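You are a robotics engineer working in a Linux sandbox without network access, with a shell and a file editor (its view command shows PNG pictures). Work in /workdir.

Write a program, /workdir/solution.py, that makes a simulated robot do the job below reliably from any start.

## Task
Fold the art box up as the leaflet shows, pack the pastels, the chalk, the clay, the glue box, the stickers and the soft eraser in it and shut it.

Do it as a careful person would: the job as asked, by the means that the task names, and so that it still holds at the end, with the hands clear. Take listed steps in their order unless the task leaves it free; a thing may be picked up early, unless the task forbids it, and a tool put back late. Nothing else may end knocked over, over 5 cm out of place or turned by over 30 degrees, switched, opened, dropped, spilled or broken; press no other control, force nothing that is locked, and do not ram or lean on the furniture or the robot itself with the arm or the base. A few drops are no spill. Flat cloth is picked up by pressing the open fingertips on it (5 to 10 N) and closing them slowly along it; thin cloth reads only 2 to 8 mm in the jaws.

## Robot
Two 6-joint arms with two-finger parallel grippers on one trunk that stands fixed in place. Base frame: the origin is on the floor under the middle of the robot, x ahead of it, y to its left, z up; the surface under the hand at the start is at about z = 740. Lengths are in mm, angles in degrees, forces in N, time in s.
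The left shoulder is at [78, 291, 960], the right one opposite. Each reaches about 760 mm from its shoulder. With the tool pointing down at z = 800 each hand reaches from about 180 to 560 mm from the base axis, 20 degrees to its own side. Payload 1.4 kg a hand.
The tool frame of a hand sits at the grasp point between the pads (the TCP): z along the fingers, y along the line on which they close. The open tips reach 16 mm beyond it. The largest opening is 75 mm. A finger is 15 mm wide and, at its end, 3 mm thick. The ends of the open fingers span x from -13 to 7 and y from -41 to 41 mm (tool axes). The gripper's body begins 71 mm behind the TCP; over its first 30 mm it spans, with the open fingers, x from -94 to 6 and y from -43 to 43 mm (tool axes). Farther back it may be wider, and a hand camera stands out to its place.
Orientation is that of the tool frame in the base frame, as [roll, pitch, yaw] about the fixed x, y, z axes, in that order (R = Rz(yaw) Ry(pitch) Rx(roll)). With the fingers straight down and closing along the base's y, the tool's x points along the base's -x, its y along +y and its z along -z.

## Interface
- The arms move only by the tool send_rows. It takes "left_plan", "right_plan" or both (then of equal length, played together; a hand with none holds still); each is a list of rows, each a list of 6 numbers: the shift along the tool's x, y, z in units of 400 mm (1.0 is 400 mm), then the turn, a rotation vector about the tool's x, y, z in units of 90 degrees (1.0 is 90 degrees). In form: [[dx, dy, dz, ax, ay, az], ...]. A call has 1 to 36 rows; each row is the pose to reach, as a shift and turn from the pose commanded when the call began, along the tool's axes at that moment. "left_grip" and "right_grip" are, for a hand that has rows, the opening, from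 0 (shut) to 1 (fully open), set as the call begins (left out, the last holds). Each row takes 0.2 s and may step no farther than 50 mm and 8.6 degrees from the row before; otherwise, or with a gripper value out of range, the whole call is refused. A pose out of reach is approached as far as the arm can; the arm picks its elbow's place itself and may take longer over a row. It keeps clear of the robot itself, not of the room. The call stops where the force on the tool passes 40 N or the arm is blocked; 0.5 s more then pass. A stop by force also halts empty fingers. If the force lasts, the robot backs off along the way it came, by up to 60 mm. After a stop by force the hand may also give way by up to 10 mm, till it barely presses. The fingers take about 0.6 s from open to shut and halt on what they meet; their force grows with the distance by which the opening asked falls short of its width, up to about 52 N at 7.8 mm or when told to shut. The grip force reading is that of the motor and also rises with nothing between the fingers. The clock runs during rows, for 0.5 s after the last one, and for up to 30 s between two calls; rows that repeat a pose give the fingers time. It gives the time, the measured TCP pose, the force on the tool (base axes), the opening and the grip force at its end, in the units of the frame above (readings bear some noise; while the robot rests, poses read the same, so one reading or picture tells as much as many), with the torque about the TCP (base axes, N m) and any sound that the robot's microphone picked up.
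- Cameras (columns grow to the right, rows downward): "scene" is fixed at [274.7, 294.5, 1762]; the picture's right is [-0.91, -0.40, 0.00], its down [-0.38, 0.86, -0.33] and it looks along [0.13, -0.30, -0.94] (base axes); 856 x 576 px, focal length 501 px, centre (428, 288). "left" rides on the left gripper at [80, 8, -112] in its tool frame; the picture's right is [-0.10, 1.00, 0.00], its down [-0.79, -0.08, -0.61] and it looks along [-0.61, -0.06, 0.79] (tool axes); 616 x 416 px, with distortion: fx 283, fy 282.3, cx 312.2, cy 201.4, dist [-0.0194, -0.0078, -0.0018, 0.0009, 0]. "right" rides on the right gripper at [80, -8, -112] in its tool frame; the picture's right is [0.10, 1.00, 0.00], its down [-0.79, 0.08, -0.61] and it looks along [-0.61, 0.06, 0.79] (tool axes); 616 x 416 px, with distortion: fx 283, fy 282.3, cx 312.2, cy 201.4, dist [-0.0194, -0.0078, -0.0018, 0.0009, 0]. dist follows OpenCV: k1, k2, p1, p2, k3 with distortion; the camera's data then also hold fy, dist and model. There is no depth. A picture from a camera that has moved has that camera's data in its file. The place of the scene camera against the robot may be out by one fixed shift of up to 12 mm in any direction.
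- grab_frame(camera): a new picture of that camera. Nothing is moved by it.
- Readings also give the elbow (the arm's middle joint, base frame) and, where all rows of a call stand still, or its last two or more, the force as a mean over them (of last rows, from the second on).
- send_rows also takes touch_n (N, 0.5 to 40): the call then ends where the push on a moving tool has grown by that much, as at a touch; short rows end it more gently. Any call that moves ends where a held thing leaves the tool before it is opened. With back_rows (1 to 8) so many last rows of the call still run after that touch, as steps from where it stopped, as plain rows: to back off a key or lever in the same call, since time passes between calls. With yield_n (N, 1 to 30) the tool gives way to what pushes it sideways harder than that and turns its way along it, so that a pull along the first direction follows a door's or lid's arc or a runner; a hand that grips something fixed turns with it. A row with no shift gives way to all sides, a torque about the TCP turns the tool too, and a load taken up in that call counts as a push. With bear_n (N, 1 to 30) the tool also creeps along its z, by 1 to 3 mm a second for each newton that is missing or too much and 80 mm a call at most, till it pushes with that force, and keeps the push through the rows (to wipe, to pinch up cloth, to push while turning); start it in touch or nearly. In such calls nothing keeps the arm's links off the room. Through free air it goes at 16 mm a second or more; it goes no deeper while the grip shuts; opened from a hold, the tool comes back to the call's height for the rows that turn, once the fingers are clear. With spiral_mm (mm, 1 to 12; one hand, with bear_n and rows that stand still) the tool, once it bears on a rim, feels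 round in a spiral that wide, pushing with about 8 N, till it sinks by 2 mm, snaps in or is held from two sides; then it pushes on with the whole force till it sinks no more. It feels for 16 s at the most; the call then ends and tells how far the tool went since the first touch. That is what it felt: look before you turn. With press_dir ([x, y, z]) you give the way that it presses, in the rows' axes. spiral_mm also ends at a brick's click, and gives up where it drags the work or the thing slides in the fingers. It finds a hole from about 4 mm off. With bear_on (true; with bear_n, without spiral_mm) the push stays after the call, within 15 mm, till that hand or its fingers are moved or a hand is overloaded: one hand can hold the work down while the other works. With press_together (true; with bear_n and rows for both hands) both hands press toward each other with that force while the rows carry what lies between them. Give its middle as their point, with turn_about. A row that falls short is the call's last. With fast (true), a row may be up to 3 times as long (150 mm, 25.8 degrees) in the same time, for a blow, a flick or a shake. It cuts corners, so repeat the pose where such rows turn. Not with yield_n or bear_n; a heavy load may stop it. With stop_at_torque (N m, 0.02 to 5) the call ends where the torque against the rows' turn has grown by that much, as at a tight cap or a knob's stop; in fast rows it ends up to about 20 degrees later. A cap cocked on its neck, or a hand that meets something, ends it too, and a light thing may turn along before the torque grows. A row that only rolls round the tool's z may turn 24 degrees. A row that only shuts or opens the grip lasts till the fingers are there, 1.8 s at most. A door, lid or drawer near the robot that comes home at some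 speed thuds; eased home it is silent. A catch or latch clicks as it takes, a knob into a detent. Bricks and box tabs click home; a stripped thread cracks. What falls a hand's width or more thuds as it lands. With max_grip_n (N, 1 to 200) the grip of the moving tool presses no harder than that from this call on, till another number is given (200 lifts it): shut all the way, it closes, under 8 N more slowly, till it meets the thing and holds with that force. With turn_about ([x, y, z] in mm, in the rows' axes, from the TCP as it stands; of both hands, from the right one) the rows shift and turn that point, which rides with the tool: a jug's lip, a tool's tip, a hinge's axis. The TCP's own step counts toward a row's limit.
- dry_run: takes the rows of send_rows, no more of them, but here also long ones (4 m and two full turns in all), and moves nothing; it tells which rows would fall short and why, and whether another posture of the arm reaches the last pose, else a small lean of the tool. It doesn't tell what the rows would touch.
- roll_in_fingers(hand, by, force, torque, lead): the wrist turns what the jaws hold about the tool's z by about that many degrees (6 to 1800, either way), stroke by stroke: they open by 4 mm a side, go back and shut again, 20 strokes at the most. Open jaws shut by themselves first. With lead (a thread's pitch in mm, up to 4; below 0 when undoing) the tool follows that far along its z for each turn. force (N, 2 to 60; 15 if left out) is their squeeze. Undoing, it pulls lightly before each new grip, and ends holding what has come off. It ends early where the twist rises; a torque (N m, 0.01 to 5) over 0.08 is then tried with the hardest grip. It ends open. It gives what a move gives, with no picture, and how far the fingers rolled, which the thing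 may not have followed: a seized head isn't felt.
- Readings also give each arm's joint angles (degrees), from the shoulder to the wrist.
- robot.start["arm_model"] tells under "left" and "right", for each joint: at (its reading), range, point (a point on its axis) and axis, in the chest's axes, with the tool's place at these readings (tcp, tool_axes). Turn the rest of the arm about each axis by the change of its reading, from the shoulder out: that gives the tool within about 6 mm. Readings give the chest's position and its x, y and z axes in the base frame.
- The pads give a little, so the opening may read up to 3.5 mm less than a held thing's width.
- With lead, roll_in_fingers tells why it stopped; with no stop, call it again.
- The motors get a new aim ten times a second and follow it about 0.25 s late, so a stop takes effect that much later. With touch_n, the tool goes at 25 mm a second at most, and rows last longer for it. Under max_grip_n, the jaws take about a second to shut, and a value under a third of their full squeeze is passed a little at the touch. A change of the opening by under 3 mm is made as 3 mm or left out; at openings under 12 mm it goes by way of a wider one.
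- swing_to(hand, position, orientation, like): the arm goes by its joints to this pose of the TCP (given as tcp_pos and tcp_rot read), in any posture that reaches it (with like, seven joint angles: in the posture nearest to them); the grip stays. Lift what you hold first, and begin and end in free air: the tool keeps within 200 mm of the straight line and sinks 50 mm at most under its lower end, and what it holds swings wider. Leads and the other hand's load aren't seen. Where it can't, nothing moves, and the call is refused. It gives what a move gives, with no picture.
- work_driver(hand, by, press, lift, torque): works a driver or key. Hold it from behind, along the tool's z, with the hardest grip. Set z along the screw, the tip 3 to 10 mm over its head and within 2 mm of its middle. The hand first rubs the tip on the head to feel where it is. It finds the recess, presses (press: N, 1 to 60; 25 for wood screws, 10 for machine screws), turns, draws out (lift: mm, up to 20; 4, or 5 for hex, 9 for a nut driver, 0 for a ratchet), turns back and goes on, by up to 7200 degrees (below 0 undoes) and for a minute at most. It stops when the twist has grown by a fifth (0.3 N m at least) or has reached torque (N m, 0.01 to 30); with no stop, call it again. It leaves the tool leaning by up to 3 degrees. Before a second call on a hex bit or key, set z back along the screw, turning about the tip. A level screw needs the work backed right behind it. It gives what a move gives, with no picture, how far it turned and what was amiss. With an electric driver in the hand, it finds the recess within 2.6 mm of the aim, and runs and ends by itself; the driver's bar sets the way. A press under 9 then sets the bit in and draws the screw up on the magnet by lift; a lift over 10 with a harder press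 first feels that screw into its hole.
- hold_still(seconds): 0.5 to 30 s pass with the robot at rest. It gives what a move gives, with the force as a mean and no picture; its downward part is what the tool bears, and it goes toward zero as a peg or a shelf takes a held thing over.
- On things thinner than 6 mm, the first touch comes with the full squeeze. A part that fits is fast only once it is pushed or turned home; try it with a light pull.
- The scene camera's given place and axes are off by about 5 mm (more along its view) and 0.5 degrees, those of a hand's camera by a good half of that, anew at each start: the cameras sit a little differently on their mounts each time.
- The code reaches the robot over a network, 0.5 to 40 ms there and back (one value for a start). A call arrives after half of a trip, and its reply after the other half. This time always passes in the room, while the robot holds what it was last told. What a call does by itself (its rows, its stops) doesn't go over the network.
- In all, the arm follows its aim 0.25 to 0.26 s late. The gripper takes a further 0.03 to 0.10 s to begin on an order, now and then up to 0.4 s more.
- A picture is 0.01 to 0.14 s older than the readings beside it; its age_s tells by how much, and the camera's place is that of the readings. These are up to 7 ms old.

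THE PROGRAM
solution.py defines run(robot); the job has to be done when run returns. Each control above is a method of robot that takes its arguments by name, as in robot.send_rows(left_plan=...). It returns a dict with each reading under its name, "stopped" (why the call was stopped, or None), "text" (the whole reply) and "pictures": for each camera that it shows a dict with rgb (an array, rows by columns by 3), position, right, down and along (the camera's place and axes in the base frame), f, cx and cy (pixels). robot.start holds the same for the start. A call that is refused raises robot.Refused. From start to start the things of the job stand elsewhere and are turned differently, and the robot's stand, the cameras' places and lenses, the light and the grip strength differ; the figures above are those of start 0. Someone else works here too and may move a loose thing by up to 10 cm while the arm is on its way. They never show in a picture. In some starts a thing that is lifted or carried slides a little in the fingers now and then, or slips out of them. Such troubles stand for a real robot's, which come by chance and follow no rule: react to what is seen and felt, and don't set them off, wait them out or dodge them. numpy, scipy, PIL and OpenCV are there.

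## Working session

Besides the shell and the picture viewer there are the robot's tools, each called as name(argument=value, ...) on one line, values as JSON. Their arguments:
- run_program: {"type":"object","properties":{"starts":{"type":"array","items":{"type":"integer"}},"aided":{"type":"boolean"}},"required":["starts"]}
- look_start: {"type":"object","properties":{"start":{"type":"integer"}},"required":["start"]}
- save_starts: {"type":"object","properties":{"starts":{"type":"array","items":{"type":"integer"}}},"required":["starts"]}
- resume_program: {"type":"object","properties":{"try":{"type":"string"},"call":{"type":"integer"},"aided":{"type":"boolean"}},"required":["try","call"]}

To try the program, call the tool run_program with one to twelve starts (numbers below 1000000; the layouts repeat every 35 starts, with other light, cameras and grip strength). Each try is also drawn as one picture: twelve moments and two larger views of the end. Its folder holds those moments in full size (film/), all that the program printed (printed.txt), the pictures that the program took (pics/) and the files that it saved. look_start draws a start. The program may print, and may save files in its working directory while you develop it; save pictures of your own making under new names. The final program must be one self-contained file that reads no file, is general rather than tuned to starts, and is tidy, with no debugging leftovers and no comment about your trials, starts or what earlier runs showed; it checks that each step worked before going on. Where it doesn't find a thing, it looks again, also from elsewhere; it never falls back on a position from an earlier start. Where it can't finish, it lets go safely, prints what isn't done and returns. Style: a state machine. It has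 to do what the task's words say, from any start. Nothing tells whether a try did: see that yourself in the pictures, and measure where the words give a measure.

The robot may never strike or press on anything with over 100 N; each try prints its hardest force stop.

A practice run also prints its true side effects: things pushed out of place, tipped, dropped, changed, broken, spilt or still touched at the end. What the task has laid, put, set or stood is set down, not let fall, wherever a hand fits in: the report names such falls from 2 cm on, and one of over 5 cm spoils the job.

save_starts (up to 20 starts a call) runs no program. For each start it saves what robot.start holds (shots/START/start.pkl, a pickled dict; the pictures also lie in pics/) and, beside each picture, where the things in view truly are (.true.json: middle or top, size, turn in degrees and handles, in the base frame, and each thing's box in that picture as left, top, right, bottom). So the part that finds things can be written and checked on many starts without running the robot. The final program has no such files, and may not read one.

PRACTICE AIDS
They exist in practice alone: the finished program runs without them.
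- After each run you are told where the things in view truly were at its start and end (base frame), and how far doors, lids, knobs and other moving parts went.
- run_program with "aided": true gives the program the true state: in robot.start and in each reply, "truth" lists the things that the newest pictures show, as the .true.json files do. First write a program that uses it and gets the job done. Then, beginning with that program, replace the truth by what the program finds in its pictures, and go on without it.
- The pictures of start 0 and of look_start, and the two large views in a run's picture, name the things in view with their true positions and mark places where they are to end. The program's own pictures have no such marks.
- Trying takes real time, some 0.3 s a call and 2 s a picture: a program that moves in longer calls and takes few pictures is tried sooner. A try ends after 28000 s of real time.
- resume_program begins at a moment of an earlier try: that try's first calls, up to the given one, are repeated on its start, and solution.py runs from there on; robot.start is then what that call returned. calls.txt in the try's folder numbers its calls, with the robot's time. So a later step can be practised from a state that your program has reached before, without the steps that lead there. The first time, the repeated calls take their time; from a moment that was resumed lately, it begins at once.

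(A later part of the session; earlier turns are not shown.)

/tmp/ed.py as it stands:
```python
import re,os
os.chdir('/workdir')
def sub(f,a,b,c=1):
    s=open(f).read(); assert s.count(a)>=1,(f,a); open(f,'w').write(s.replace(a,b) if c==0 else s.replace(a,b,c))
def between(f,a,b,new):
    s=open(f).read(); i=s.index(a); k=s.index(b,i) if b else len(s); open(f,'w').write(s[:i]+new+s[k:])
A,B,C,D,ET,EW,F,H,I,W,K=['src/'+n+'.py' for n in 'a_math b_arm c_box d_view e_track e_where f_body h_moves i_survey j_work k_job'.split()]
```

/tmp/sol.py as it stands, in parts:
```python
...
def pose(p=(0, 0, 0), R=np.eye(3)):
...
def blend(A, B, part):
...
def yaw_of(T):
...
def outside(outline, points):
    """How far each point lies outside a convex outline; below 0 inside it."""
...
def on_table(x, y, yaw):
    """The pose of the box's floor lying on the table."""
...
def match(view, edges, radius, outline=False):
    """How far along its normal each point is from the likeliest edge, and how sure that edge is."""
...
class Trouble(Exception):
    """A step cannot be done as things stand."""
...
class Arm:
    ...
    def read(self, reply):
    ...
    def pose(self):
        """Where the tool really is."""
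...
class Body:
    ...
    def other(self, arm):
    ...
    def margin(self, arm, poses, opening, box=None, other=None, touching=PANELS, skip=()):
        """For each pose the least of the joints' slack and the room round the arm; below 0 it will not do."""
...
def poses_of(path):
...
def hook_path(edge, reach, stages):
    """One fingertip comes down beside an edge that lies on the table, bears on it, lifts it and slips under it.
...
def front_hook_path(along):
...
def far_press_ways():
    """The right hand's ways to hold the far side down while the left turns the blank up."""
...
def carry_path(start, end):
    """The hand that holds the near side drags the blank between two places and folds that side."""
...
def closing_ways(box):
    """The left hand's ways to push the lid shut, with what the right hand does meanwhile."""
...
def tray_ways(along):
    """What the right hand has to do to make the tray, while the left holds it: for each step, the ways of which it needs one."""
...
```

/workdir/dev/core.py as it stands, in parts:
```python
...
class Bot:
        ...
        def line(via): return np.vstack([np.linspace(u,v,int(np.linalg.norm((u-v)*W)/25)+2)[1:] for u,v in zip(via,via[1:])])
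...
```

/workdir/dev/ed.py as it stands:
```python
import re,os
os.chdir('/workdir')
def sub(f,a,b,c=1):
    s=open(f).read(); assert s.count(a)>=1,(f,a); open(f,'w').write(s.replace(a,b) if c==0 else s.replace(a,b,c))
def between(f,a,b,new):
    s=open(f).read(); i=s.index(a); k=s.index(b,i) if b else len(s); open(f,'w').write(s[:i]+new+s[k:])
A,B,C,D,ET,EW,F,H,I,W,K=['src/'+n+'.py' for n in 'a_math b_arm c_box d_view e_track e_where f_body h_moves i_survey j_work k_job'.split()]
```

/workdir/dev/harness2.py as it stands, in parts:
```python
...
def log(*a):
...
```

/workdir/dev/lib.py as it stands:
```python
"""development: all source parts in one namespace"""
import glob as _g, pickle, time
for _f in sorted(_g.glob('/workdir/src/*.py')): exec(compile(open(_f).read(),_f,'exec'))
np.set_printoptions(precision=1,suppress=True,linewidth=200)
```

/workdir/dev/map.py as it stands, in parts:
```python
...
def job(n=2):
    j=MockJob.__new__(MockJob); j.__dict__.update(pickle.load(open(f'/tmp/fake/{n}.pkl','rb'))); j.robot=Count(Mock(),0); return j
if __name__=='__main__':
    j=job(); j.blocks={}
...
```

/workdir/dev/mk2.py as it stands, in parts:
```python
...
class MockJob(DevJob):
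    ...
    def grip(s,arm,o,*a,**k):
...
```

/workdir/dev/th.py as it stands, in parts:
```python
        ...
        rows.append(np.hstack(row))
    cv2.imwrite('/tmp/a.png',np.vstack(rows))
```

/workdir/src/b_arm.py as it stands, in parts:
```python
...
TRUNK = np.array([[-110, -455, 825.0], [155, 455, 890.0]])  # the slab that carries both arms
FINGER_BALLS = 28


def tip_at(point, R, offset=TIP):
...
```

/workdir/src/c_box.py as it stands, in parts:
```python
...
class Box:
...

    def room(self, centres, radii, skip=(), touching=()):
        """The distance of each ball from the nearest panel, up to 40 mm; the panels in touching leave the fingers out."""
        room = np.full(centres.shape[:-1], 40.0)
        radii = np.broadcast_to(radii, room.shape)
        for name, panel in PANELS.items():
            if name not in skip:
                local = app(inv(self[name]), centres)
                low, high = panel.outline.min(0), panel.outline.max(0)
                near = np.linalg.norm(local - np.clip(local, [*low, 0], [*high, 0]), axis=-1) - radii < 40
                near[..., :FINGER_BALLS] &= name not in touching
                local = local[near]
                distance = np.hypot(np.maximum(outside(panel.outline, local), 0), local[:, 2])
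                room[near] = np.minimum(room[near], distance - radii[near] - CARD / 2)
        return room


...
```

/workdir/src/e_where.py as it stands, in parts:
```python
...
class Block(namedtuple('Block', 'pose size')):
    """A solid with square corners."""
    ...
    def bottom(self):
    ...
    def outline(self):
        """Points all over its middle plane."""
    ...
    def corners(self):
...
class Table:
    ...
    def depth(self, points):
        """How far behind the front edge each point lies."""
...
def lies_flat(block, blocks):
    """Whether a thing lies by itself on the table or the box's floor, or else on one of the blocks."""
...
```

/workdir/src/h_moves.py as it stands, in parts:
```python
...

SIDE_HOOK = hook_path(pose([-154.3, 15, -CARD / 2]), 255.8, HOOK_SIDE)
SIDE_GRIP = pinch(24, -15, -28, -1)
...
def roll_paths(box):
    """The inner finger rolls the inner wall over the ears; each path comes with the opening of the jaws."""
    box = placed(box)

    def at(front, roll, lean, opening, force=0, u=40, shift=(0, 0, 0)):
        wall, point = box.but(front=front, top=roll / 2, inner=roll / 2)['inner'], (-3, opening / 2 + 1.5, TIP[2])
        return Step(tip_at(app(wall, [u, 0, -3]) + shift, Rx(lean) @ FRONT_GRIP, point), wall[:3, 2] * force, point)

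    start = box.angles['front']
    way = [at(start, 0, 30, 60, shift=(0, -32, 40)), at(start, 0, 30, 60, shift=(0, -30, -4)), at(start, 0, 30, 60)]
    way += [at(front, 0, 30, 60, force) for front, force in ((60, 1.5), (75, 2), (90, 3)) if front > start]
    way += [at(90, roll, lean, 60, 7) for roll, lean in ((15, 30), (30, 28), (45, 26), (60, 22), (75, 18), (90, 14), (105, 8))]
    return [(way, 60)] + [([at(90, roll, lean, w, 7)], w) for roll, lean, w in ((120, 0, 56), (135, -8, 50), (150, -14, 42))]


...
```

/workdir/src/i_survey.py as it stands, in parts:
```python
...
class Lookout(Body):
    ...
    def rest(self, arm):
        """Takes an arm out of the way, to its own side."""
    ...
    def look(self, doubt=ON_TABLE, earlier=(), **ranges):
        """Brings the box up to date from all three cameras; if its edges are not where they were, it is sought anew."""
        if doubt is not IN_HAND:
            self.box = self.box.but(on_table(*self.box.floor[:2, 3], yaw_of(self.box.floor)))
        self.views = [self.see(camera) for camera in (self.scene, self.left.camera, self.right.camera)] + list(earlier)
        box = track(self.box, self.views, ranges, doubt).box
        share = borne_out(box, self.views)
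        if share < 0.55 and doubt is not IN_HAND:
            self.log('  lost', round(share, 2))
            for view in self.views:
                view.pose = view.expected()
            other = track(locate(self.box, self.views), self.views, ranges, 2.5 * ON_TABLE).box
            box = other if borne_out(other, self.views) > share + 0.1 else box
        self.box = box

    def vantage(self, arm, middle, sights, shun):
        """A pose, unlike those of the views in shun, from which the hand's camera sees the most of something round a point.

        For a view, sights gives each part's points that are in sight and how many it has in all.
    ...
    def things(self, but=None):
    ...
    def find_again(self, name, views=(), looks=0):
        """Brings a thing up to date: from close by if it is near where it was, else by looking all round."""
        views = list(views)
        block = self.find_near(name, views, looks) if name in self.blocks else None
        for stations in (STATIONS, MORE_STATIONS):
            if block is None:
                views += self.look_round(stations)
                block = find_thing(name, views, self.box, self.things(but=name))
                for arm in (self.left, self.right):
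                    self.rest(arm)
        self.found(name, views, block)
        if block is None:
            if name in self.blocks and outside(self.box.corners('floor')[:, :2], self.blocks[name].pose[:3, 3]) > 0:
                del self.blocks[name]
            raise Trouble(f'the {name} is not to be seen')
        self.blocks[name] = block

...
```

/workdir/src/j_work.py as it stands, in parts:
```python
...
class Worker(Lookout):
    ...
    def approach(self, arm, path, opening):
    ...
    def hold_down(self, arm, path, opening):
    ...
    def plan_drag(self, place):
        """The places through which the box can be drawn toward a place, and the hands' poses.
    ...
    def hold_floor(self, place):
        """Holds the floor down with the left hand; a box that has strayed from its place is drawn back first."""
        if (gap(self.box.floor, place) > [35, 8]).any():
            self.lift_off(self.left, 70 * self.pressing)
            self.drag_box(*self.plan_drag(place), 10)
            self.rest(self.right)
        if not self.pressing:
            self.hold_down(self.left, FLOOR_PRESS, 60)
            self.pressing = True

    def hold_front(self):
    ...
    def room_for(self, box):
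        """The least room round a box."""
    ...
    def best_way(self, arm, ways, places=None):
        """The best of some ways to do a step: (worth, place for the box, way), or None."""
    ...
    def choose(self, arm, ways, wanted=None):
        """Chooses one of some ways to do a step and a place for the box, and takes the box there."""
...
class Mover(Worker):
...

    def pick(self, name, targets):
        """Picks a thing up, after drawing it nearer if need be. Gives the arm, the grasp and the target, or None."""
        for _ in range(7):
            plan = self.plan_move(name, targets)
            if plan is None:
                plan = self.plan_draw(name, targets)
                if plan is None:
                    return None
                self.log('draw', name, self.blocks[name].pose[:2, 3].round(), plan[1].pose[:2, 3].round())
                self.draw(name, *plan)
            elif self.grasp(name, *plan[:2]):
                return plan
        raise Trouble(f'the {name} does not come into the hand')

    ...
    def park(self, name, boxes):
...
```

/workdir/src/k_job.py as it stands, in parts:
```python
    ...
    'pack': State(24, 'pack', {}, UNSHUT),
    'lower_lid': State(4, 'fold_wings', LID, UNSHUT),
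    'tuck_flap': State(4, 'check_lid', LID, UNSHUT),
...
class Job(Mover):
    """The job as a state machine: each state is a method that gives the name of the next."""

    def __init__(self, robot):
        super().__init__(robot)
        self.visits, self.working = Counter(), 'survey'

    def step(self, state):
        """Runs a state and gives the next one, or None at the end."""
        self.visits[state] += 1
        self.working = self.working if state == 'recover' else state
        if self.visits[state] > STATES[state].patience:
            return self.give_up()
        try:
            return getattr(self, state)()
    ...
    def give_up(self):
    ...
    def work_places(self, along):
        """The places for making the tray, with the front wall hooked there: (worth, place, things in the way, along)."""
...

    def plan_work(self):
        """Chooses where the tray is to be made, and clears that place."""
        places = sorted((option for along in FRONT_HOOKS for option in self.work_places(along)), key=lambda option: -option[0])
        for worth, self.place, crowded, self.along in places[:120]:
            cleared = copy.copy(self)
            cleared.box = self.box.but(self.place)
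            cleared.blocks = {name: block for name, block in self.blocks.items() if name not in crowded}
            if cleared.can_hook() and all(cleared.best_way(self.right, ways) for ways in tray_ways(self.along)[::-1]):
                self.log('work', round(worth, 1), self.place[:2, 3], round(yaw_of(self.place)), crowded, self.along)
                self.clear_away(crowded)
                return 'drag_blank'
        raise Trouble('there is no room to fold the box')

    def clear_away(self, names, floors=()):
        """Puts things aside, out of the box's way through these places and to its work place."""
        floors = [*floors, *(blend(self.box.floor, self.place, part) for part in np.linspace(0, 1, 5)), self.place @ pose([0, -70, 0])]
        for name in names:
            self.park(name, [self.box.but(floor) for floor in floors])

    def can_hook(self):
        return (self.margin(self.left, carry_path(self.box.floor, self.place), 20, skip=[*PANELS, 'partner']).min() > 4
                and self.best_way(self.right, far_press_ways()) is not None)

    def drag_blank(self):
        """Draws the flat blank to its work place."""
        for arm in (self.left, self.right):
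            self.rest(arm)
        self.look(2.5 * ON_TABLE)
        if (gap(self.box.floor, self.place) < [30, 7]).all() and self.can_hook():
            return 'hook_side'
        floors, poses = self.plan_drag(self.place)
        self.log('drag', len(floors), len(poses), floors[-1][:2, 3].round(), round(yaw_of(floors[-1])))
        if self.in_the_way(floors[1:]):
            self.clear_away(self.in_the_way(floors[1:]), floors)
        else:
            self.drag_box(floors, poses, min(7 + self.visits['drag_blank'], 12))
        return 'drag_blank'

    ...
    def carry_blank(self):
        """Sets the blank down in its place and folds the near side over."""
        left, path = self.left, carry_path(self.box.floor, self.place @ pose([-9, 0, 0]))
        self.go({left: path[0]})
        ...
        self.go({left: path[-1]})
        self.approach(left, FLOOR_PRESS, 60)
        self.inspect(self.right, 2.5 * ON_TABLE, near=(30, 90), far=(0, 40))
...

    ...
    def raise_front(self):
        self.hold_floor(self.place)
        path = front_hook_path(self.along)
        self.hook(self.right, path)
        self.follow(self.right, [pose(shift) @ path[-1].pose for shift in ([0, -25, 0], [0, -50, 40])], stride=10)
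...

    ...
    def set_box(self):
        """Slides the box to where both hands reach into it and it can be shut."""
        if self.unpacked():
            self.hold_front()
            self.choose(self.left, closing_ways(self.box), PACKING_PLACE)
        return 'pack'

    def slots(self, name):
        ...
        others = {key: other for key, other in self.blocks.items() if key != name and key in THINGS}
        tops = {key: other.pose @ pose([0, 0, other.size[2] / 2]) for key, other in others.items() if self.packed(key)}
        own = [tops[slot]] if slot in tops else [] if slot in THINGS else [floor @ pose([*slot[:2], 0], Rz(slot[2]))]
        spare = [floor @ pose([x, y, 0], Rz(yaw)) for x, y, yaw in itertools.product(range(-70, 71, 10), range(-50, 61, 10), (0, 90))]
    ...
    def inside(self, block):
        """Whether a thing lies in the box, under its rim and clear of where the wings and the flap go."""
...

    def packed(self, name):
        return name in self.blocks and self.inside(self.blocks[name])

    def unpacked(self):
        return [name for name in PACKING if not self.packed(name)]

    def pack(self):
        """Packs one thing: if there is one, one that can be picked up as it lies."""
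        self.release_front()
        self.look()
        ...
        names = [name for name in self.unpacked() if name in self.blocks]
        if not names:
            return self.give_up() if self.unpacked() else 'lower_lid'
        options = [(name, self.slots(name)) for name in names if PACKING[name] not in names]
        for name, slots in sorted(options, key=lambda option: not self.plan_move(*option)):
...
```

```bash
cd /workdir/dev; python3 - <<'E'
from ed import *
# hook place, front hook at execution, deterministic planning
between(K,"    def plan_work(self):","    def clear_away(",'''    def plan_work(self):
        """Chooses where the blank is to be hooked and where the tray is to be made, and clears that place."""
        for arm in (self.left, self.right):
            self.rest(arm)
            self.grip(arm, OPEN)
        places = sorted((option for along in FRONT_HOOKS for option in self.work_places(along)), key=lambda option: -option[0])
        for worth, self.place, crowded, self.along in places[:120]:
            cleared = copy.copy(self)
            cleared.blocks = {name: block for name, block in self.blocks.items() if name not in crowded}
            starts = (pose(shift * self.table.pose[:3, 0]) @ self.place for shift in (0, -12, 12, -24, 24, -36, 36))
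            self.start = next((start for start in starts if cleared.can_hook(start, 23)), None)
            cleared.box = self.box.but(self.place)
            if self.start is not None and all(cleared.best_way(self.right, ways) for ways in tray_ways(self.along)[::-1]):
                self.log('work', round(worth, 1), self.place[:2, 3], round(yaw_of(self.place)), self.start[:2, 3].round(), crowded, self.along)
                self.clear_away(crowded)
                return 'drag_blank'
        raise Trouble('there is no room to fold the box')

''')
between(K,"    def can_hook(self):","    def drag_blank(",'''    def off_edge(self, point, margin):
        """Whether a fingertip that hooks card at a point comes down well on the table or else well beside it."""
        return abs(self.table.depth(point) - 5) > margin

    def can_hook(self, floor, margin):
        """Whether the hands can take the blank up where its floor is, and carry it to the work place."""
        there = copy.copy(self)
        there.box = self.box.but(floor)
        return (self.off_edge(app(floor, SIDE_EDGE[:3, 3]), margin)
                and there.margin(self.left, carry_path(floor, self.place), 20, skip=[*PANELS, 'partner']).min() > 4
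                and there.best_way(self.right, far_press_ways()) is not None)

''')
sub(K,"(gap(self.box.floor, self.place) < [30, 7]).all() and self.can_hook():","(gap(self.box.floor, self.start) < [30, 7]).all() and self.can_hook(self.box.floor, 11):")
sub(K,"floors, poses = self.plan_drag(self.place)\n        self.log('drag'","floors, poses = self.plan_drag(self.start)\n        self.log('drag'")
sub(K,'"""Draws the flat blank to its work place."""','"""Draws the flat blank to where it is to be hooked."""')
sub(K,"floors = [*floors, *(blend(self.box.floor, self.place, part) for part in np.linspace(0, 1, 5)), self.place @ pose([0, -70, 0])]",
      "floors = [*floors, *(blend(self.box.floor, self.start, part) for part in np.linspace(0, 1, 5)), self.place @ pose([0, -70, 0])]")
sub(H,"SIDE_HOOK = hook_path(pose([-154.3, 15, -CARD / 2]), 255.8, HOOK_SIDE)","SIDE_EDGE = pose([-154.3, 15, -CARD / 2])\nSIDE_HOOK = hook_path(SIDE_EDGE, 255.8, HOOK_SIDE)")
sub(K,'''        path = front_hook_path(self.along)
''','''        paths = [front_hook_path(along) for along in sorted((-30, *FRONT_HOOKS), key=lambda along: abs(along - self.along))
                 if self.off_edge(app(self.box.floor, [along - 5, -203, 0]), 12)]
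        paths = [path for path in paths if self.margin(self.right, self.box.floor @ poses_of(path), HOOK_OPENING).min() > 0]
        path = paths[(self.visits['raise_front'] - 1) % len(paths)] if paths else front_hook_path(self.along)
''')
sub(K,"self.approach(left, FLOOR_PRESS, 60)","self.approach(left, FLOOR_PRESS, OPEN)")
sub(W,"self.hold_down(self.left, FLOOR_PRESS, 60)","self.hold_down(self.left, FLOOR_PRESS, OPEN)")
sub(B,"FINGER_BALLS = 28\n","FINGER_BALLS = 28\nOPEN = 75  # the jaws' widest opening\n")
import re
for f in (I,W,F):
    s=open(f).read(); s=re.sub(r"(, |or 20, |/ )75(?=[,)])",lambda m:m[1]+'OPEN',s); open(f,'w').write(s)
# rolling from a partly rolled wall
between(H,"    start = box.angles['front']\n","    return [(way, 60)]",'''    leans = {0: 30, 15: 30, 30: 28, 45: 26, 60: 22, 75: 18, 90: 14, 105: 8}
    start, rolled = box.angles['front'], np.clip(box.angles['top'] + box.angles['inner'], 0, 100)
    first = rolled, np.interp(rolled, list(leans), list(leans.values())), 60
    way = [at(start, *first, shift=shift) for shift in ((0, -32, 40 + rolled / 4), (0, -30 + rolled / 8, -4 + rolled / 4), (0, 0, 0))]
    way += [at(front, *first, force) for front, force in ((60, 1.5), (75, 2), (90, 3)) if front > start]
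    way += [at(90, roll, lean, 60, 7) for roll, lean in leans.items() if roll > rolled]
''')
# contents ride with the box; riders; flatness
sub(I,'''        if doubt is not IN_HAND:
            self.box = self.box.but(on_table(''','''        before = self.box
        if doubt is not IN_HAND:
            self.box = self.box.but(on_table(''')
sub(I,'''        self.box = box

    def vantage''','''        self.box = box
        self.blocks.update({name: Block(box.floor @ inv(before.floor) @ block.pose, block.size)
                            for name, block in self.blocks.items() if name in THINGS and before.holds(block)})

    def vantage''')
sub(C,'''    def room(self, centres, radii, skip=(), touching=()):''','''    def holds(self, block):
        """Whether the middle of a thing is over the floor."""
        return outside(self.corners('floor')[:, :2], block.pose[:3, 3]) < 0

    def room(self, centres, radii, skip=(), touching=()):''')
sub(I,"if name in self.blocks and outside(self.box.corners('floor')[:, :2], self.blocks[name].pose[:3, 3]) > 0:","if name in self.blocks and not self.box.holds(self.blocks[name]):")
sub(W,'''    def pick(self, name, targets):
        """Picks a thing up, after drawing it nearer if need be. Gives the arm, the grasp and the target, or None."""
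        for _ in range(7):
''','''    def riders(self, name):
        """The things that lie on a thing."""
        block = self.blocks[name]
        return [key for key, other in self.blocks.items() if key in THINGS and other.bottom() > block.bottom() + 6
                and block.room(other.outline() * [1, 1, 0] + [0, 0, block.top()], 0).min() < 1]

    def pick(self, name, targets):
        """Picks a thing up, after freeing it and drawing it nearer if need be. Gives the arm, the grasp and the target, or None."""
        for rider in self.riders(name):
            self.park(rider, [self.box])
        for _ in range(7):
''')
sub(K,"for key, other in others.items() if self.packed(key)}","for key, other in others.items()\n                if self.packed(key) and lies_flat(other, self.things(but=key))}")
between(K,"    def packed(self, name):","    def pack(self):",'''    def packed(self, name):
        """Whether a thing is in the box; one that lies aslant has to be well down in it."""
        block = self.blocks.get(name)
        return block is not None and self.inside(block) and (lies_flat(block, self.things(but=name)) or block.top() < TABLE + 36)

    def unpacked(self):
        return [] if self.filled else [name for name in PACKING if not self.packed(name)]

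''')
sub(K,'''        if self.unpacked():
            self.hold_front()
            self.choose(self.left, closing_ways(self.box), PACKING_PLACE)
        return 'pack\'''','''        if self.filled:
            return 'lower_lid'
        self.hold_front()
        self.choose(self.left, closing_ways(self.box), PACKING_PLACE)
        return 'pack\'''')
sub(K,'''        if not names:
            return self.give_up() if self.unpacked() else 'lower_lid'
''','''        if not self.unpacked():
            self.filled, self.blocks = True, {'table': self.table}
            return 'lower_lid'
        if not names:
            return self.give_up()
''')
sub(K,'''gives the name of the next."""

''','''gives the name of the next."""
    start = place = along = None  # where the blank is hooked, where the tray is made, and where its front wall is hooked
    filled = False  # whether all things are packed
    closing = None  # the left hand's path for shutting the lid

''')
E
grep -n "OPEN\b" ../src/*.py | cut -c1-170; time python3 all.py - 
```

```text
< truncated: earlier output is in /tmp/bash_jobs.1000/596a0e131728/stdout >
.] -10 [hook_side] plan 7 [front_ears] plan 11 [front_ears] plan -32 [front_ears] plan 12 [back_ears] plan 13 [back_ears] plan 7 (array([ 395., -105.]), 18) [raise_lid] plan 5 (array([ 445., -130.]), -6) [fold_wings] plan 12 (array([ 470., -130.]), -6) [fold_wings] plan 14 (array([ 470., -130.]), 26) [fold_wings] plan 16 [fold_wings] plan 19 [fold_flap] plan 5 (array([470., -55.]), -6) [set_box] plan 18 (array([395., -30.]), 10) [lower_lid] plan 12
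14 (62s) [plan_work] work 9.9 [385. -50.] -15 [373. -50.] [] 0 [drag_blank] drag 9 2 [373. -50.] -15 [hook_side] plan -2 CLOSE left -4 [-87.8  21.4 105.7] CLOSE left -3 [-101.2   21.5   93.6] [front_ears] plan 12 [front_ears] plan -20 [front_ears] plan 10 [back_ears] plan 11 [back_ears] plan 7 (array([345., -55.]), 2) [raise_lid] plan 9 [fold_wings] plan 11 (array([345., -55.]), -22) [fold_wings] plan 13 (array([345., -80.]), 2) [fold_wings] plan 13 (array([345., -80.]), 10) [fold_wings] plan 19 [fold_flap] plan 8 (array([345., -80.]), -14) [set_box] plan 19 (array([370., -30.]), 10) [lower_lid] plan 12
15 (60s) [plan_work] work 5.5 [385. -82.] -20 [373. -82.] ['clay'] 0 [drag_blank] drag 9 2 [373. -82.] -20 [hook_side] plan -2 [front_ears] plan 12 [front_ears] plan -21 [front_ears] plan 6 [back_ears] plan 13 [back_ears] plan 7 (array([345., -80.]), 2) [raise_lid] plan 9 [fold_wings] plan 11 (array([345., -80.]), -22) [fold_wings] plan 13 (array([345., -80.]), 2) [fold_wings] plan 13 (array([345., -80.]), 10) [fold_wings] plan 19 [fold_flap] plan 8 (array([345., -80.]), -14) [set_box] plan 19 (array([370., -30.]), 10) [lower_lid] plan 12
16 (62s) [plan_work] work 4.0 [ 385. -114.] -20 [ 373. -114.] ['soft eraser'] 0 [drag_blank] drag 9 2 [ 373. -114.] -20 [hook_side] plan -2 [front_ears] plan 12 [front_ears] plan -22 [front_ears] plan 6 [back_ears] plan 13 [back_ears] plan 7 (array([ 370., -105.]), 10) [raise_lid] plan 6 (array([ 445., -130.]), -6) [fold_wings] plan 12 (array([ 470., -130.]), -6) [fold_wings] plan 14 (array([ 470., -130.]), 26) [fold_wings] plan 16 [fold_wings] plan 19 [fold_flap] plan 5 (array([470., -55.]), -6) [set_box] plan 19 (array([370., -30.]), 10) [pack] draw pastels [370. 312.] [454. 471.] [lower_lid] plan 12
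17 (64s) [plan_work] work 9.0 [400. -66.] -15 [400. -66.] [] 0 [drag_blank] drag 9 2 [397. -55.] -4 [drag_blank] drag 9 2 [400. -66.] -15 [hook_side] plan 7 [front_ears] plan 12 [front_ears] plan -25 [front_ears] plan 12 [back_ears] plan 13 [back_ears] plan 7 (array([345., -55.]), 2) [raise_lid] plan 9 [fold_wings] plan 11 (array([345., -55.]), -22) [fold_wings] plan 13 (array([345., -80.]), 2) [fold_wings] plan 13 (array([345., -80.]), 10) [fold_wings] plan 19 [fold_flap] plan 8 (array([345., -80.]), -14) [set_box] plan 19 (array([370., -30.]), 10) [lower_lid] plan 12
18 (60s) [plan_work] work 10.9 [385.  -2.] -20 [373.  -2.] [] 0 [drag_blank] drag 9 2 [373.  -2.] -20 [hook_side] plan -2 [front_ears] plan 12 [front_ears] plan -18 [front_ears] plan 6 [back_ears] plan 13 [back_ears] plan 7 (array([395.,  -5.]), 10) [raise_lid] plan 7 (array([420.,  -5.]), 10) [fold_wings] plan 11 (array([420.,  -5.]), -14) [fold_wings] plan 13 (array([420.,  -5.]), 18) [fold_wings] plan 13 (array([395., -30.]), 18) [fold_wings] plan 19 [fold_flap] plan 8 (array([395., -30.]), -6) [set_box] plan 19 (array([370., -30.]), 10) [lower_lid] plan 12
19 (52s) [plan_work] work 3.0 [415. -98.] -15 [415. -98.] ['clay'] 0 [drag_blank] drag 9 2 [415. -98.] -15 [hook_side] plan 7 [front_ears] plan 12 [front_ears] plan -26 [front_ears] plan 12 [back_ears] plan 13 [back_ears] plan 6 (array([420., -80.]), 18) [raise_lid] plan 5 (array([ 445., -130.]), -6) [fold_wings] plan 12 (array([ 470., -130.]), -6) [fold_wings] plan 14 (array([ 470., -130.]), 26) [fold_wings] plan 16 [fold_wings] plan 19 [fold_flap] plan 5 (array([470., -55.]), -6) [set_box] plan 18 (array([395., -30.]), 10) [pack] draw stickers [ 756. -469.] [ 581. -427.] CLOSE right -1 [ 279.3 -495.    22.1] [lower_lid] plan 12
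Still running in the background as job /tmp/bash_jobs.1000/596a0e131728 (pid 17613).
```

```bash
cd /workdir/dev; cat > brief.py <<'E'
import sys,re
for l in open(sys.argv[1]):
    if not re.match(r'\d+ \(',l): continue
    l=re.sub(r'\[(front_ears|back_ears|fold_wings|raise_lid|fold_flap|set_box|lower_lid)\] plan -?\d+ ?(\(array\(\[[^\]]*\]\), -?\d+\) ?)?','',l)
    l=re.sub(r'\[drag_blank\] drag 9 2 \[[^\]]*\] -?\d+','D',l).replace('[plan_work] work','').replace('[hook_side] plan','H')
    print(re.sub(r'\s+',' ',l)[:330])
E
python3 brief.py /tmp/bash_jobs.1000/596a0e131728/stdout
```

```text
0 (45s) 0.5 [415. -34.] -20 [415. -34.] ['pastels', 'chalk'] 30 D H 7 
1 (64s) 12.7 [400. -50.] -20 [376. -50.] [] 0 D H 1 
2 (63s) 7.7 [415. -82.] -20 [427. -82.] ['chalk'] 0 D H 7 
3 (66s) 7.1 [385. -50.] -15 [385. -50.] ['chalk'] 0 D D H 7 
4 (4s) -14.7 [ 400. -130.] -15 [ 400. -130.] ['pastels', 'chalk', 'clay'] 0 draw pastels [653. 64.] [596. 45.] FAIL the pastels cannot be moved to a better place 
5 (67s) 8.7 [400. -50.] -20 [400. -50.] ['soft eraser'] 0 D H 7 
6 (62s) 8.5 [385. -66.] -25 [385. -66.] [] 30 D H 7 [pack] FAIL the chalk cannot be moved to a better place 
7 (6s) -6.7 [ 400. -130.] -15 [ 400. -130.] ['clay'] 0 draw clay [643. -70.] [586. -51.] draw clay [586. -51.] [528. -36.] draw clay [528. -36.] [476. -65.] FAIL the clay cannot be moved to a better place 
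8 (57s) 9.1 [385. -50.] -10 [385. -50.] [] 0 D H 7 [pack] draw pastels [ 650. -228.] [ 475. -187.] 
9 (48s) 5.8 [415. -66.] -20 [415. -66.] ['clay'] 30 D H 7 
10 (56s) 5.2 [ 385. -146.] -15 [ 385. -146.] [] 0 D D H 7 [pack] draw clay [410. 275.] [470. 271.] FAIL a pose is out of reach of the left arm 
11 (48s) 9.7 [415. -66.] -20 [415. -66.] [] 30 D H 7 [pack] draw soft eraser [ 737. -361.] [ 558. -345.] 
12 (65s) 8.7 [400. -50.] -20 [376. -50.] ['chalk'] 0 D H 2 [pack] draw clay [672. 400.] [494. 371.] 
13 (47s) 3.0 [ 400. -114.] -10 [ 400. -114.] [] 0 D H 7 
14 (62s) 9.9 [385. -50.] -15 [373. -50.] [] 0 D H -2 CLOSE left -4 [-87.8 21.4 105.7] CLOSE left -3 [-101.2 21.5 93.6] 
15 (60s) 5.5 [385. -82.] -20 [373. -82.] ['clay'] 0 D H -2 
16 (62s) 4.0 [ 385. -114.] -20 [ 373. -114.] ['soft eraser'] 0 D H -2 [pack] draw pastels [370. 312.] [454. 471.] 
17 (64s) 9.0 [400. -66.] -15 [400. -66.] [] 0 D D H 7 
18 (60s) 10.9 [385. -2.] -20 [373. -2.] [] 0 D H -2 
19 (52s) 3.0 [415. -98.] -15 [415. -98.] ['clay'] 0 D H 7 [pack] draw stickers [ 756. -469.] [ 581. -427.] CLOSE right -1 [ 279.3 -495. 22.1] 
20 (66s) 8.1 [ 385. -130.] -20 [ 373. -130.] [] 0 D H -2 
21 (70s) 6.7 [400. -50.] -20 [376. -50.] ['clay'] 0 D D H 1 [pack] draw chalk [744. 279.] [564. 285.] 
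22 (67s) 6.6 [385. -82.] -20 [385. -82.] ['clay'] 0 D H 7 
23 (64s) 8.3 [415. -66.] -20 [427. -66.] ['soft eraser'] 0 D H 7 
24 (31s) -6.3 [415. -50.] -20 [415. -50.] ['pastels', 'chalk'] 60 D H 7 [pack] draw soft eraser [ 741. -478.] [ 567. -432.] CLOSE right -1 [ 213.7 -492.6 18.1] 
25 (60s) 6.8 [385. -98.] -20 [373. -98.] ['stickers'] 0 D H -2 
26 (62s) 10.0 [385. -82.] -15 [385. -82.] [] 0 D H 7 
27 (58s) 9.9 [400. -82.] -25 [424. -82.] [] 0 D H 7 [pack] draw chalk [389. 285.] [484. 315.] 
28 (4s) 2.5 [415. -98.] -15 [415. -98.] ['soft eraser'] 0 FAIL the soft eraser cannot be moved to a better place 
29 (49s) 7.2 [415. -82.] -20 [415. -82.] [] 0 D H 7 
30 (62s) 8.7 [415. -50.] -20 [427. -50.] ['pastels'] 0 D H 7 
31 (46s) 4.7 [415. -34.] -20 [415. -34.] ['pastels'] 30 D H 7 [pack] draw clay [684. 344.] [504. 331.] 
32 (63s) 6.4 [400. -50.] -20 [376. -50.] ['stickers'] 0 D draw glue box [ 372. -308.] [ 363. -249.] D H 1 
33 (58s) 6.8 [385. -98.] -10 [385. -98.] [] 0 D H 7 [pack] draw clay [621. 105.] [590. 157.] 
34 (25s) -2.7 [415. -34.] -20 [415. -34.] ['glue box'] 60 D H 7 
```

```bash
cd /workdir/dev; cat > plan.py <<'E'
"""plan.py N...: the fake surveys from above"""
from map import *
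def draw(j,extra=(),k=0.45):
    im=np.full((int(900*k),int(1500*k),3),255,np.uint8)
    def px(p): p=np.asarray(p); return np.round(np.stack([(750-p[...,1])*k,(900-p[...,0])*k],-1)).astype(np.int32)
    for c in GRID[j.table.bare][::1]: cv2.circle(im,tuple(px(c)),1,(190,220,240),-1)
    for c in GRID[j.table.clearance<1]: cv2.circle(im,tuple(px(c)),1,(150,150,150),-1)
    cv2.line(im,*map(tuple,px(app(j.table.pose,[[0,-900,0],[0,900,0]]))),(0,0,0),1)
    for n,e in j.table.walls: t=np.cross(n,[0,0,1]); cv2.line(im,*map(tuple,px([n*e+900*t,n*e-900*t])),(0,0,200),1)
    for b,col in [(j.box,(0,0,0))]+[(b,(255,0,0)) for b in extra]:
        for n in NAMES: cv2.polylines(im,[px(b.corners(n))],True,col,1)
    for n,b in j.blocks.items():
        if n in THINGS: cv2.fillConvexPoly(im,cv2.convexHull(px(b.corners())),(0,140,0)); cv2.putText(im,n[:4],tuple(px(b.pose[:3,3])+[10,-8]),0,.4,(0,0,255),1)
    for a in (j.left,j.right):
        for r in (20,250,400,550): cv2.circle(im,tuple(px(a.kin.base)),int(r*k),(200,120,200),1)
    return im
if __name__=='__main__':
    ims=[draw(job(int(n))) for n in sys.argv[1:]]
    for im,n in zip(ims,sys.argv[1:]): cv2.putText(im,n,(5,25),0,.8,(0,0,255),2)
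    if len(ims)%2: ims.append(ims[0]*0)
    cv2.imwrite('/tmp/a.png',np.vstack([np.hstack(ims[i:i+2]) for i in range(0,len(ims),2)]))
E
python3 plan.py 4 7 6 10 28 32
```

```text
(no output)
```

View /tmp/a.png

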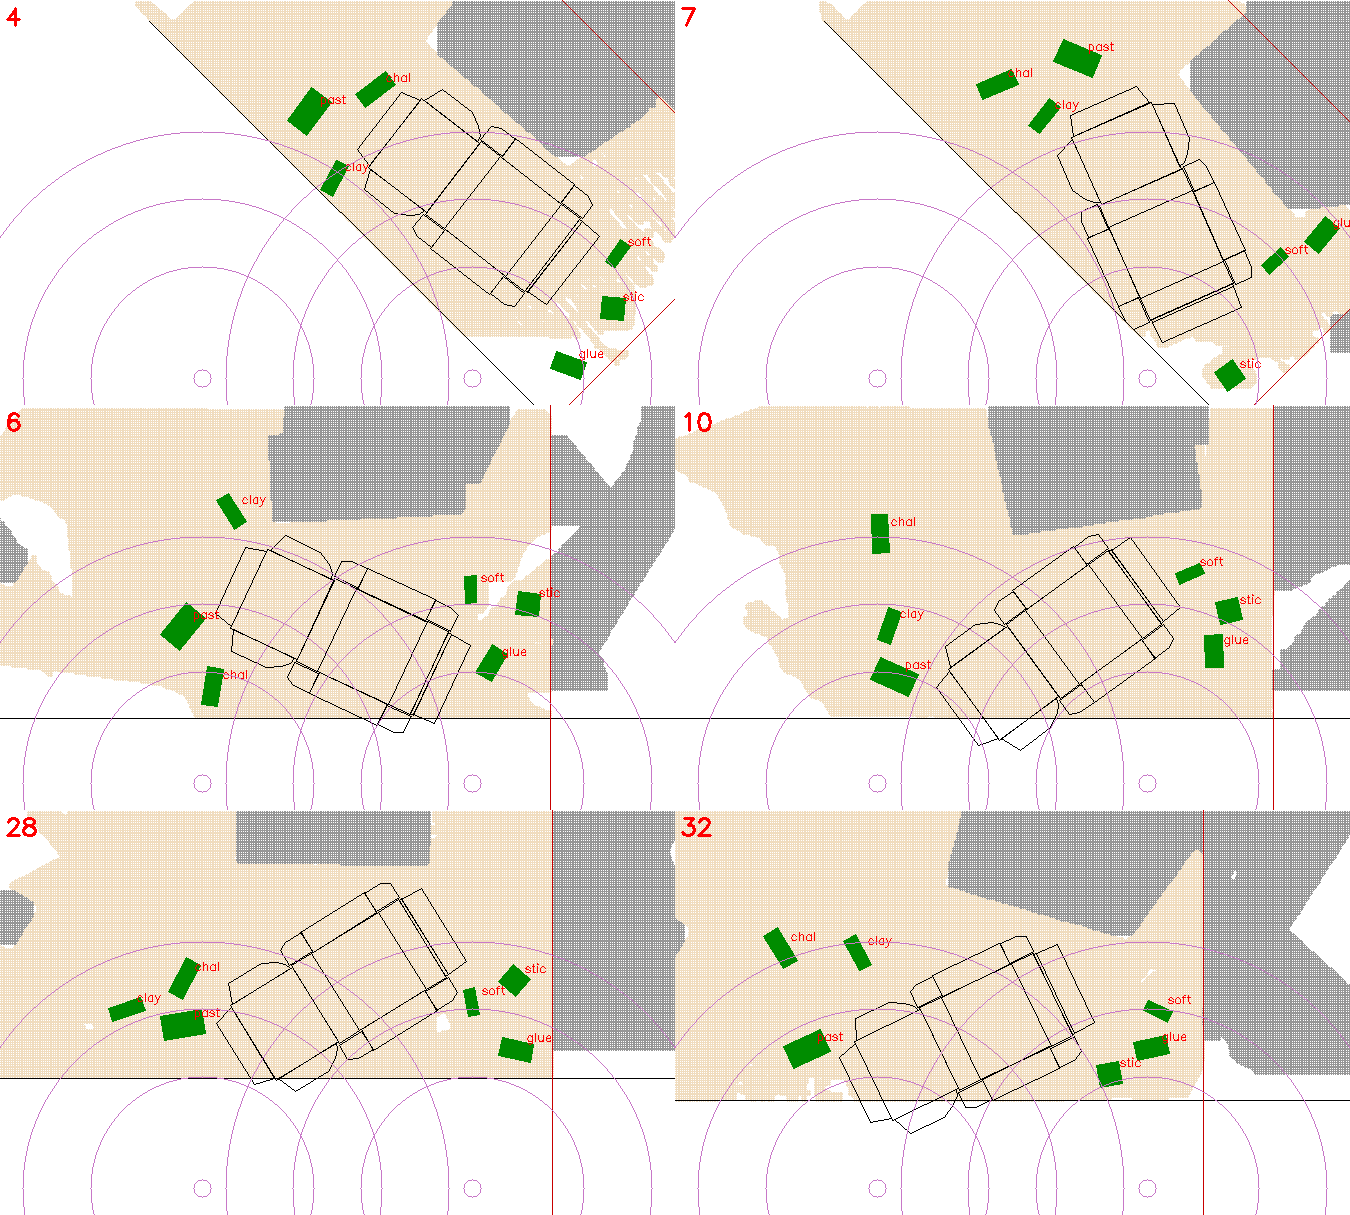

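```bash
cd /workdir/dev; cat > /tmp/t.py <<'E'
import sys; sys.path.insert(0,'/workdir/dev')
from map import *
j=job(4); j.blocks={'table':j.table}
print(j.box.floor[:2,3],yaw_of(j.box.floor),j.table.pose[:2,3],job(7).box.floor[:2,3],yaw_of(job(7).box.floor))
for yaw in (-45,-35,-25,-15):
    for x in (385,410,435,460):
        row=[]
        for y in (-230,-190,-150,-110):
            P=on_table(x,y,yaw); j.box=Box(P)
            h=j.best_way(j.right,far_press_ways())
            m=j.margin(j.left,carry_path(P,P),20,skip=[*PANELS,'partner'])
            t=[j.best_way(j.right,w,[(0,P)]) for w in tray_ways(0)]
            row.append(f"h{h[0] if h else -99:4.0f} c{m.min():4.0f} t"+''.join('.' if a is None else '%x'%int(min(a[0]-a[2].worth,15)) for a in t)+f" r{j.room_for(j.box):3.0f} d{j.table.depth(P[:3,3]):3.0f}")
        print(yaw,x,' | '.join(row),flush=True)
E
time python3 /tmp/t.py
```

```text
[ 420.1 -366.3] -37.79605464115276 [ 217.8 -217.8] [ 358.1 -341. ] -66.18690394879458
-45 385 h   7 c -52 t........ r 89 d127 | h   7 c -37 t........ r 89 d 99 | h   7 c -23 t24..bb.. r 89 d 70 | h   7 c -20 t24..cc.. r 89 d 42
-45 410 h   7 c -60 t........ r100 d145 | h   7 c -46 t........ r100 d116 | h   7 c -32 t........ r100 d 88 | h   7 c -21 t24..aaa. r100 d 60
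-45 435 h   7 c -69 t........ r 97 d162 | h   7 c -54 t........ r116 d134 | h   7 c -41 t........ r116 d106 | h   7 c -28 t........ r116 d 77
-45 460 h   4 c -77 t........ r 80 d180 | h   7 c -64 t........ r105 d152 | h   7 c -50 t........ r131 d123 | h   7 c -38 t........ r135 d 95
-35 385 h   7 c -43 t24..443. r 90 d127 | h   7 c -28 t24..cc3. r 90 d 99 | h   7 c -14 t24..cc3. r 90 d 70 | h   7 c  -9 t24..cc3. r 90 d 42
-35 410 h   7 c -51 t........ r102 d145 | h   7 c -37 t24..6666 r102 d116 | h   7 c -23 t24..ccc9 r102 d 88 | h   7 c -16 t24..cccc r102 d 60
-35 435 h   3 c -60 t........ r 94 d162 | h   7 c -46 t........ r118 d134 | h   7 c -33 t24777777 r118 d106 | h   7 c -20 t24cccccc r118 d 77
-35 460 h  -2 c -69 t........ r 74 d180 | h   7 c -55 t........ r101 d152 | h   7 c -42 t........ r127 d123 | h   7 c -30 t24555555 r137 d 95
-25 385 h  -0 c -34 t242.cc52 r 93 d127 | h   7 c -19 t242.ccb2 r 93 d 99 | h   7 c  -6 t242.ccb2 r 93 d 70 | h   7 c   8 t242.ccb2 r 93 d 42
-25 410 h -99 c -42 t24998939 r 97 d145 | h   7 c -28 t24cccccc r106 d116 | h   7 c -14 t24cccccc r106 d 88 | h   7 c  -6 t24cccccc r106 d 60
-25 435 h -99 c -51 t........ r 77 d162 | h   7 c -37 t24ccccac r105 d134 | h   7 c -24 t24cccccc r123 d106 | h   7 c -11 t24cccccc r123 d 77
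-25 460 h -99 c -60 t........ r 60 d180 | h   4 c -46 t.2222222 r 86 d152 | h   7 c -33 t.4cccccc r112 d123 | h   7 c -21 t.4cccccc r138 d 95
-15 385 h -99 c -24 t24ccac.9 r 99 d127 | h   5 c -10 t24ccac.9 r 99 d 99 | h   7 c   5 t24ccbc99 r 99 d 70 | h   7 c  18 t24ccccc9 r 99 d 42
-15 410 h -99 c -33 t24ccac.c r 85 d145 | h   1 c -18 t24cccc.c r112 d116 | h   7 c  -5 t24ccac5c r114 d 88 | h   7 c   8 t24cccccc r114 d 60
-15 435 h -99 c -41 t.4ccac7c r 68 d162 | h -99 c -28 t.4cccc.c r 94 d134 | h   7 c -14 t.4ccac2c r119 d106 | h   7 c  -3 t.4cccc9c r132 d 77
-15 460 h -99 c -50 t.4444444 r 49 d180 | h -99 c -37 t.4cccc.c r 75 d152 | h   7 c -24 t.4ccac.c r101 d123 | h   7 c -12 t.4cccc6c r128 d 95
real	0m18.472s
user	0m18.584s
sys	0m0.072s
```

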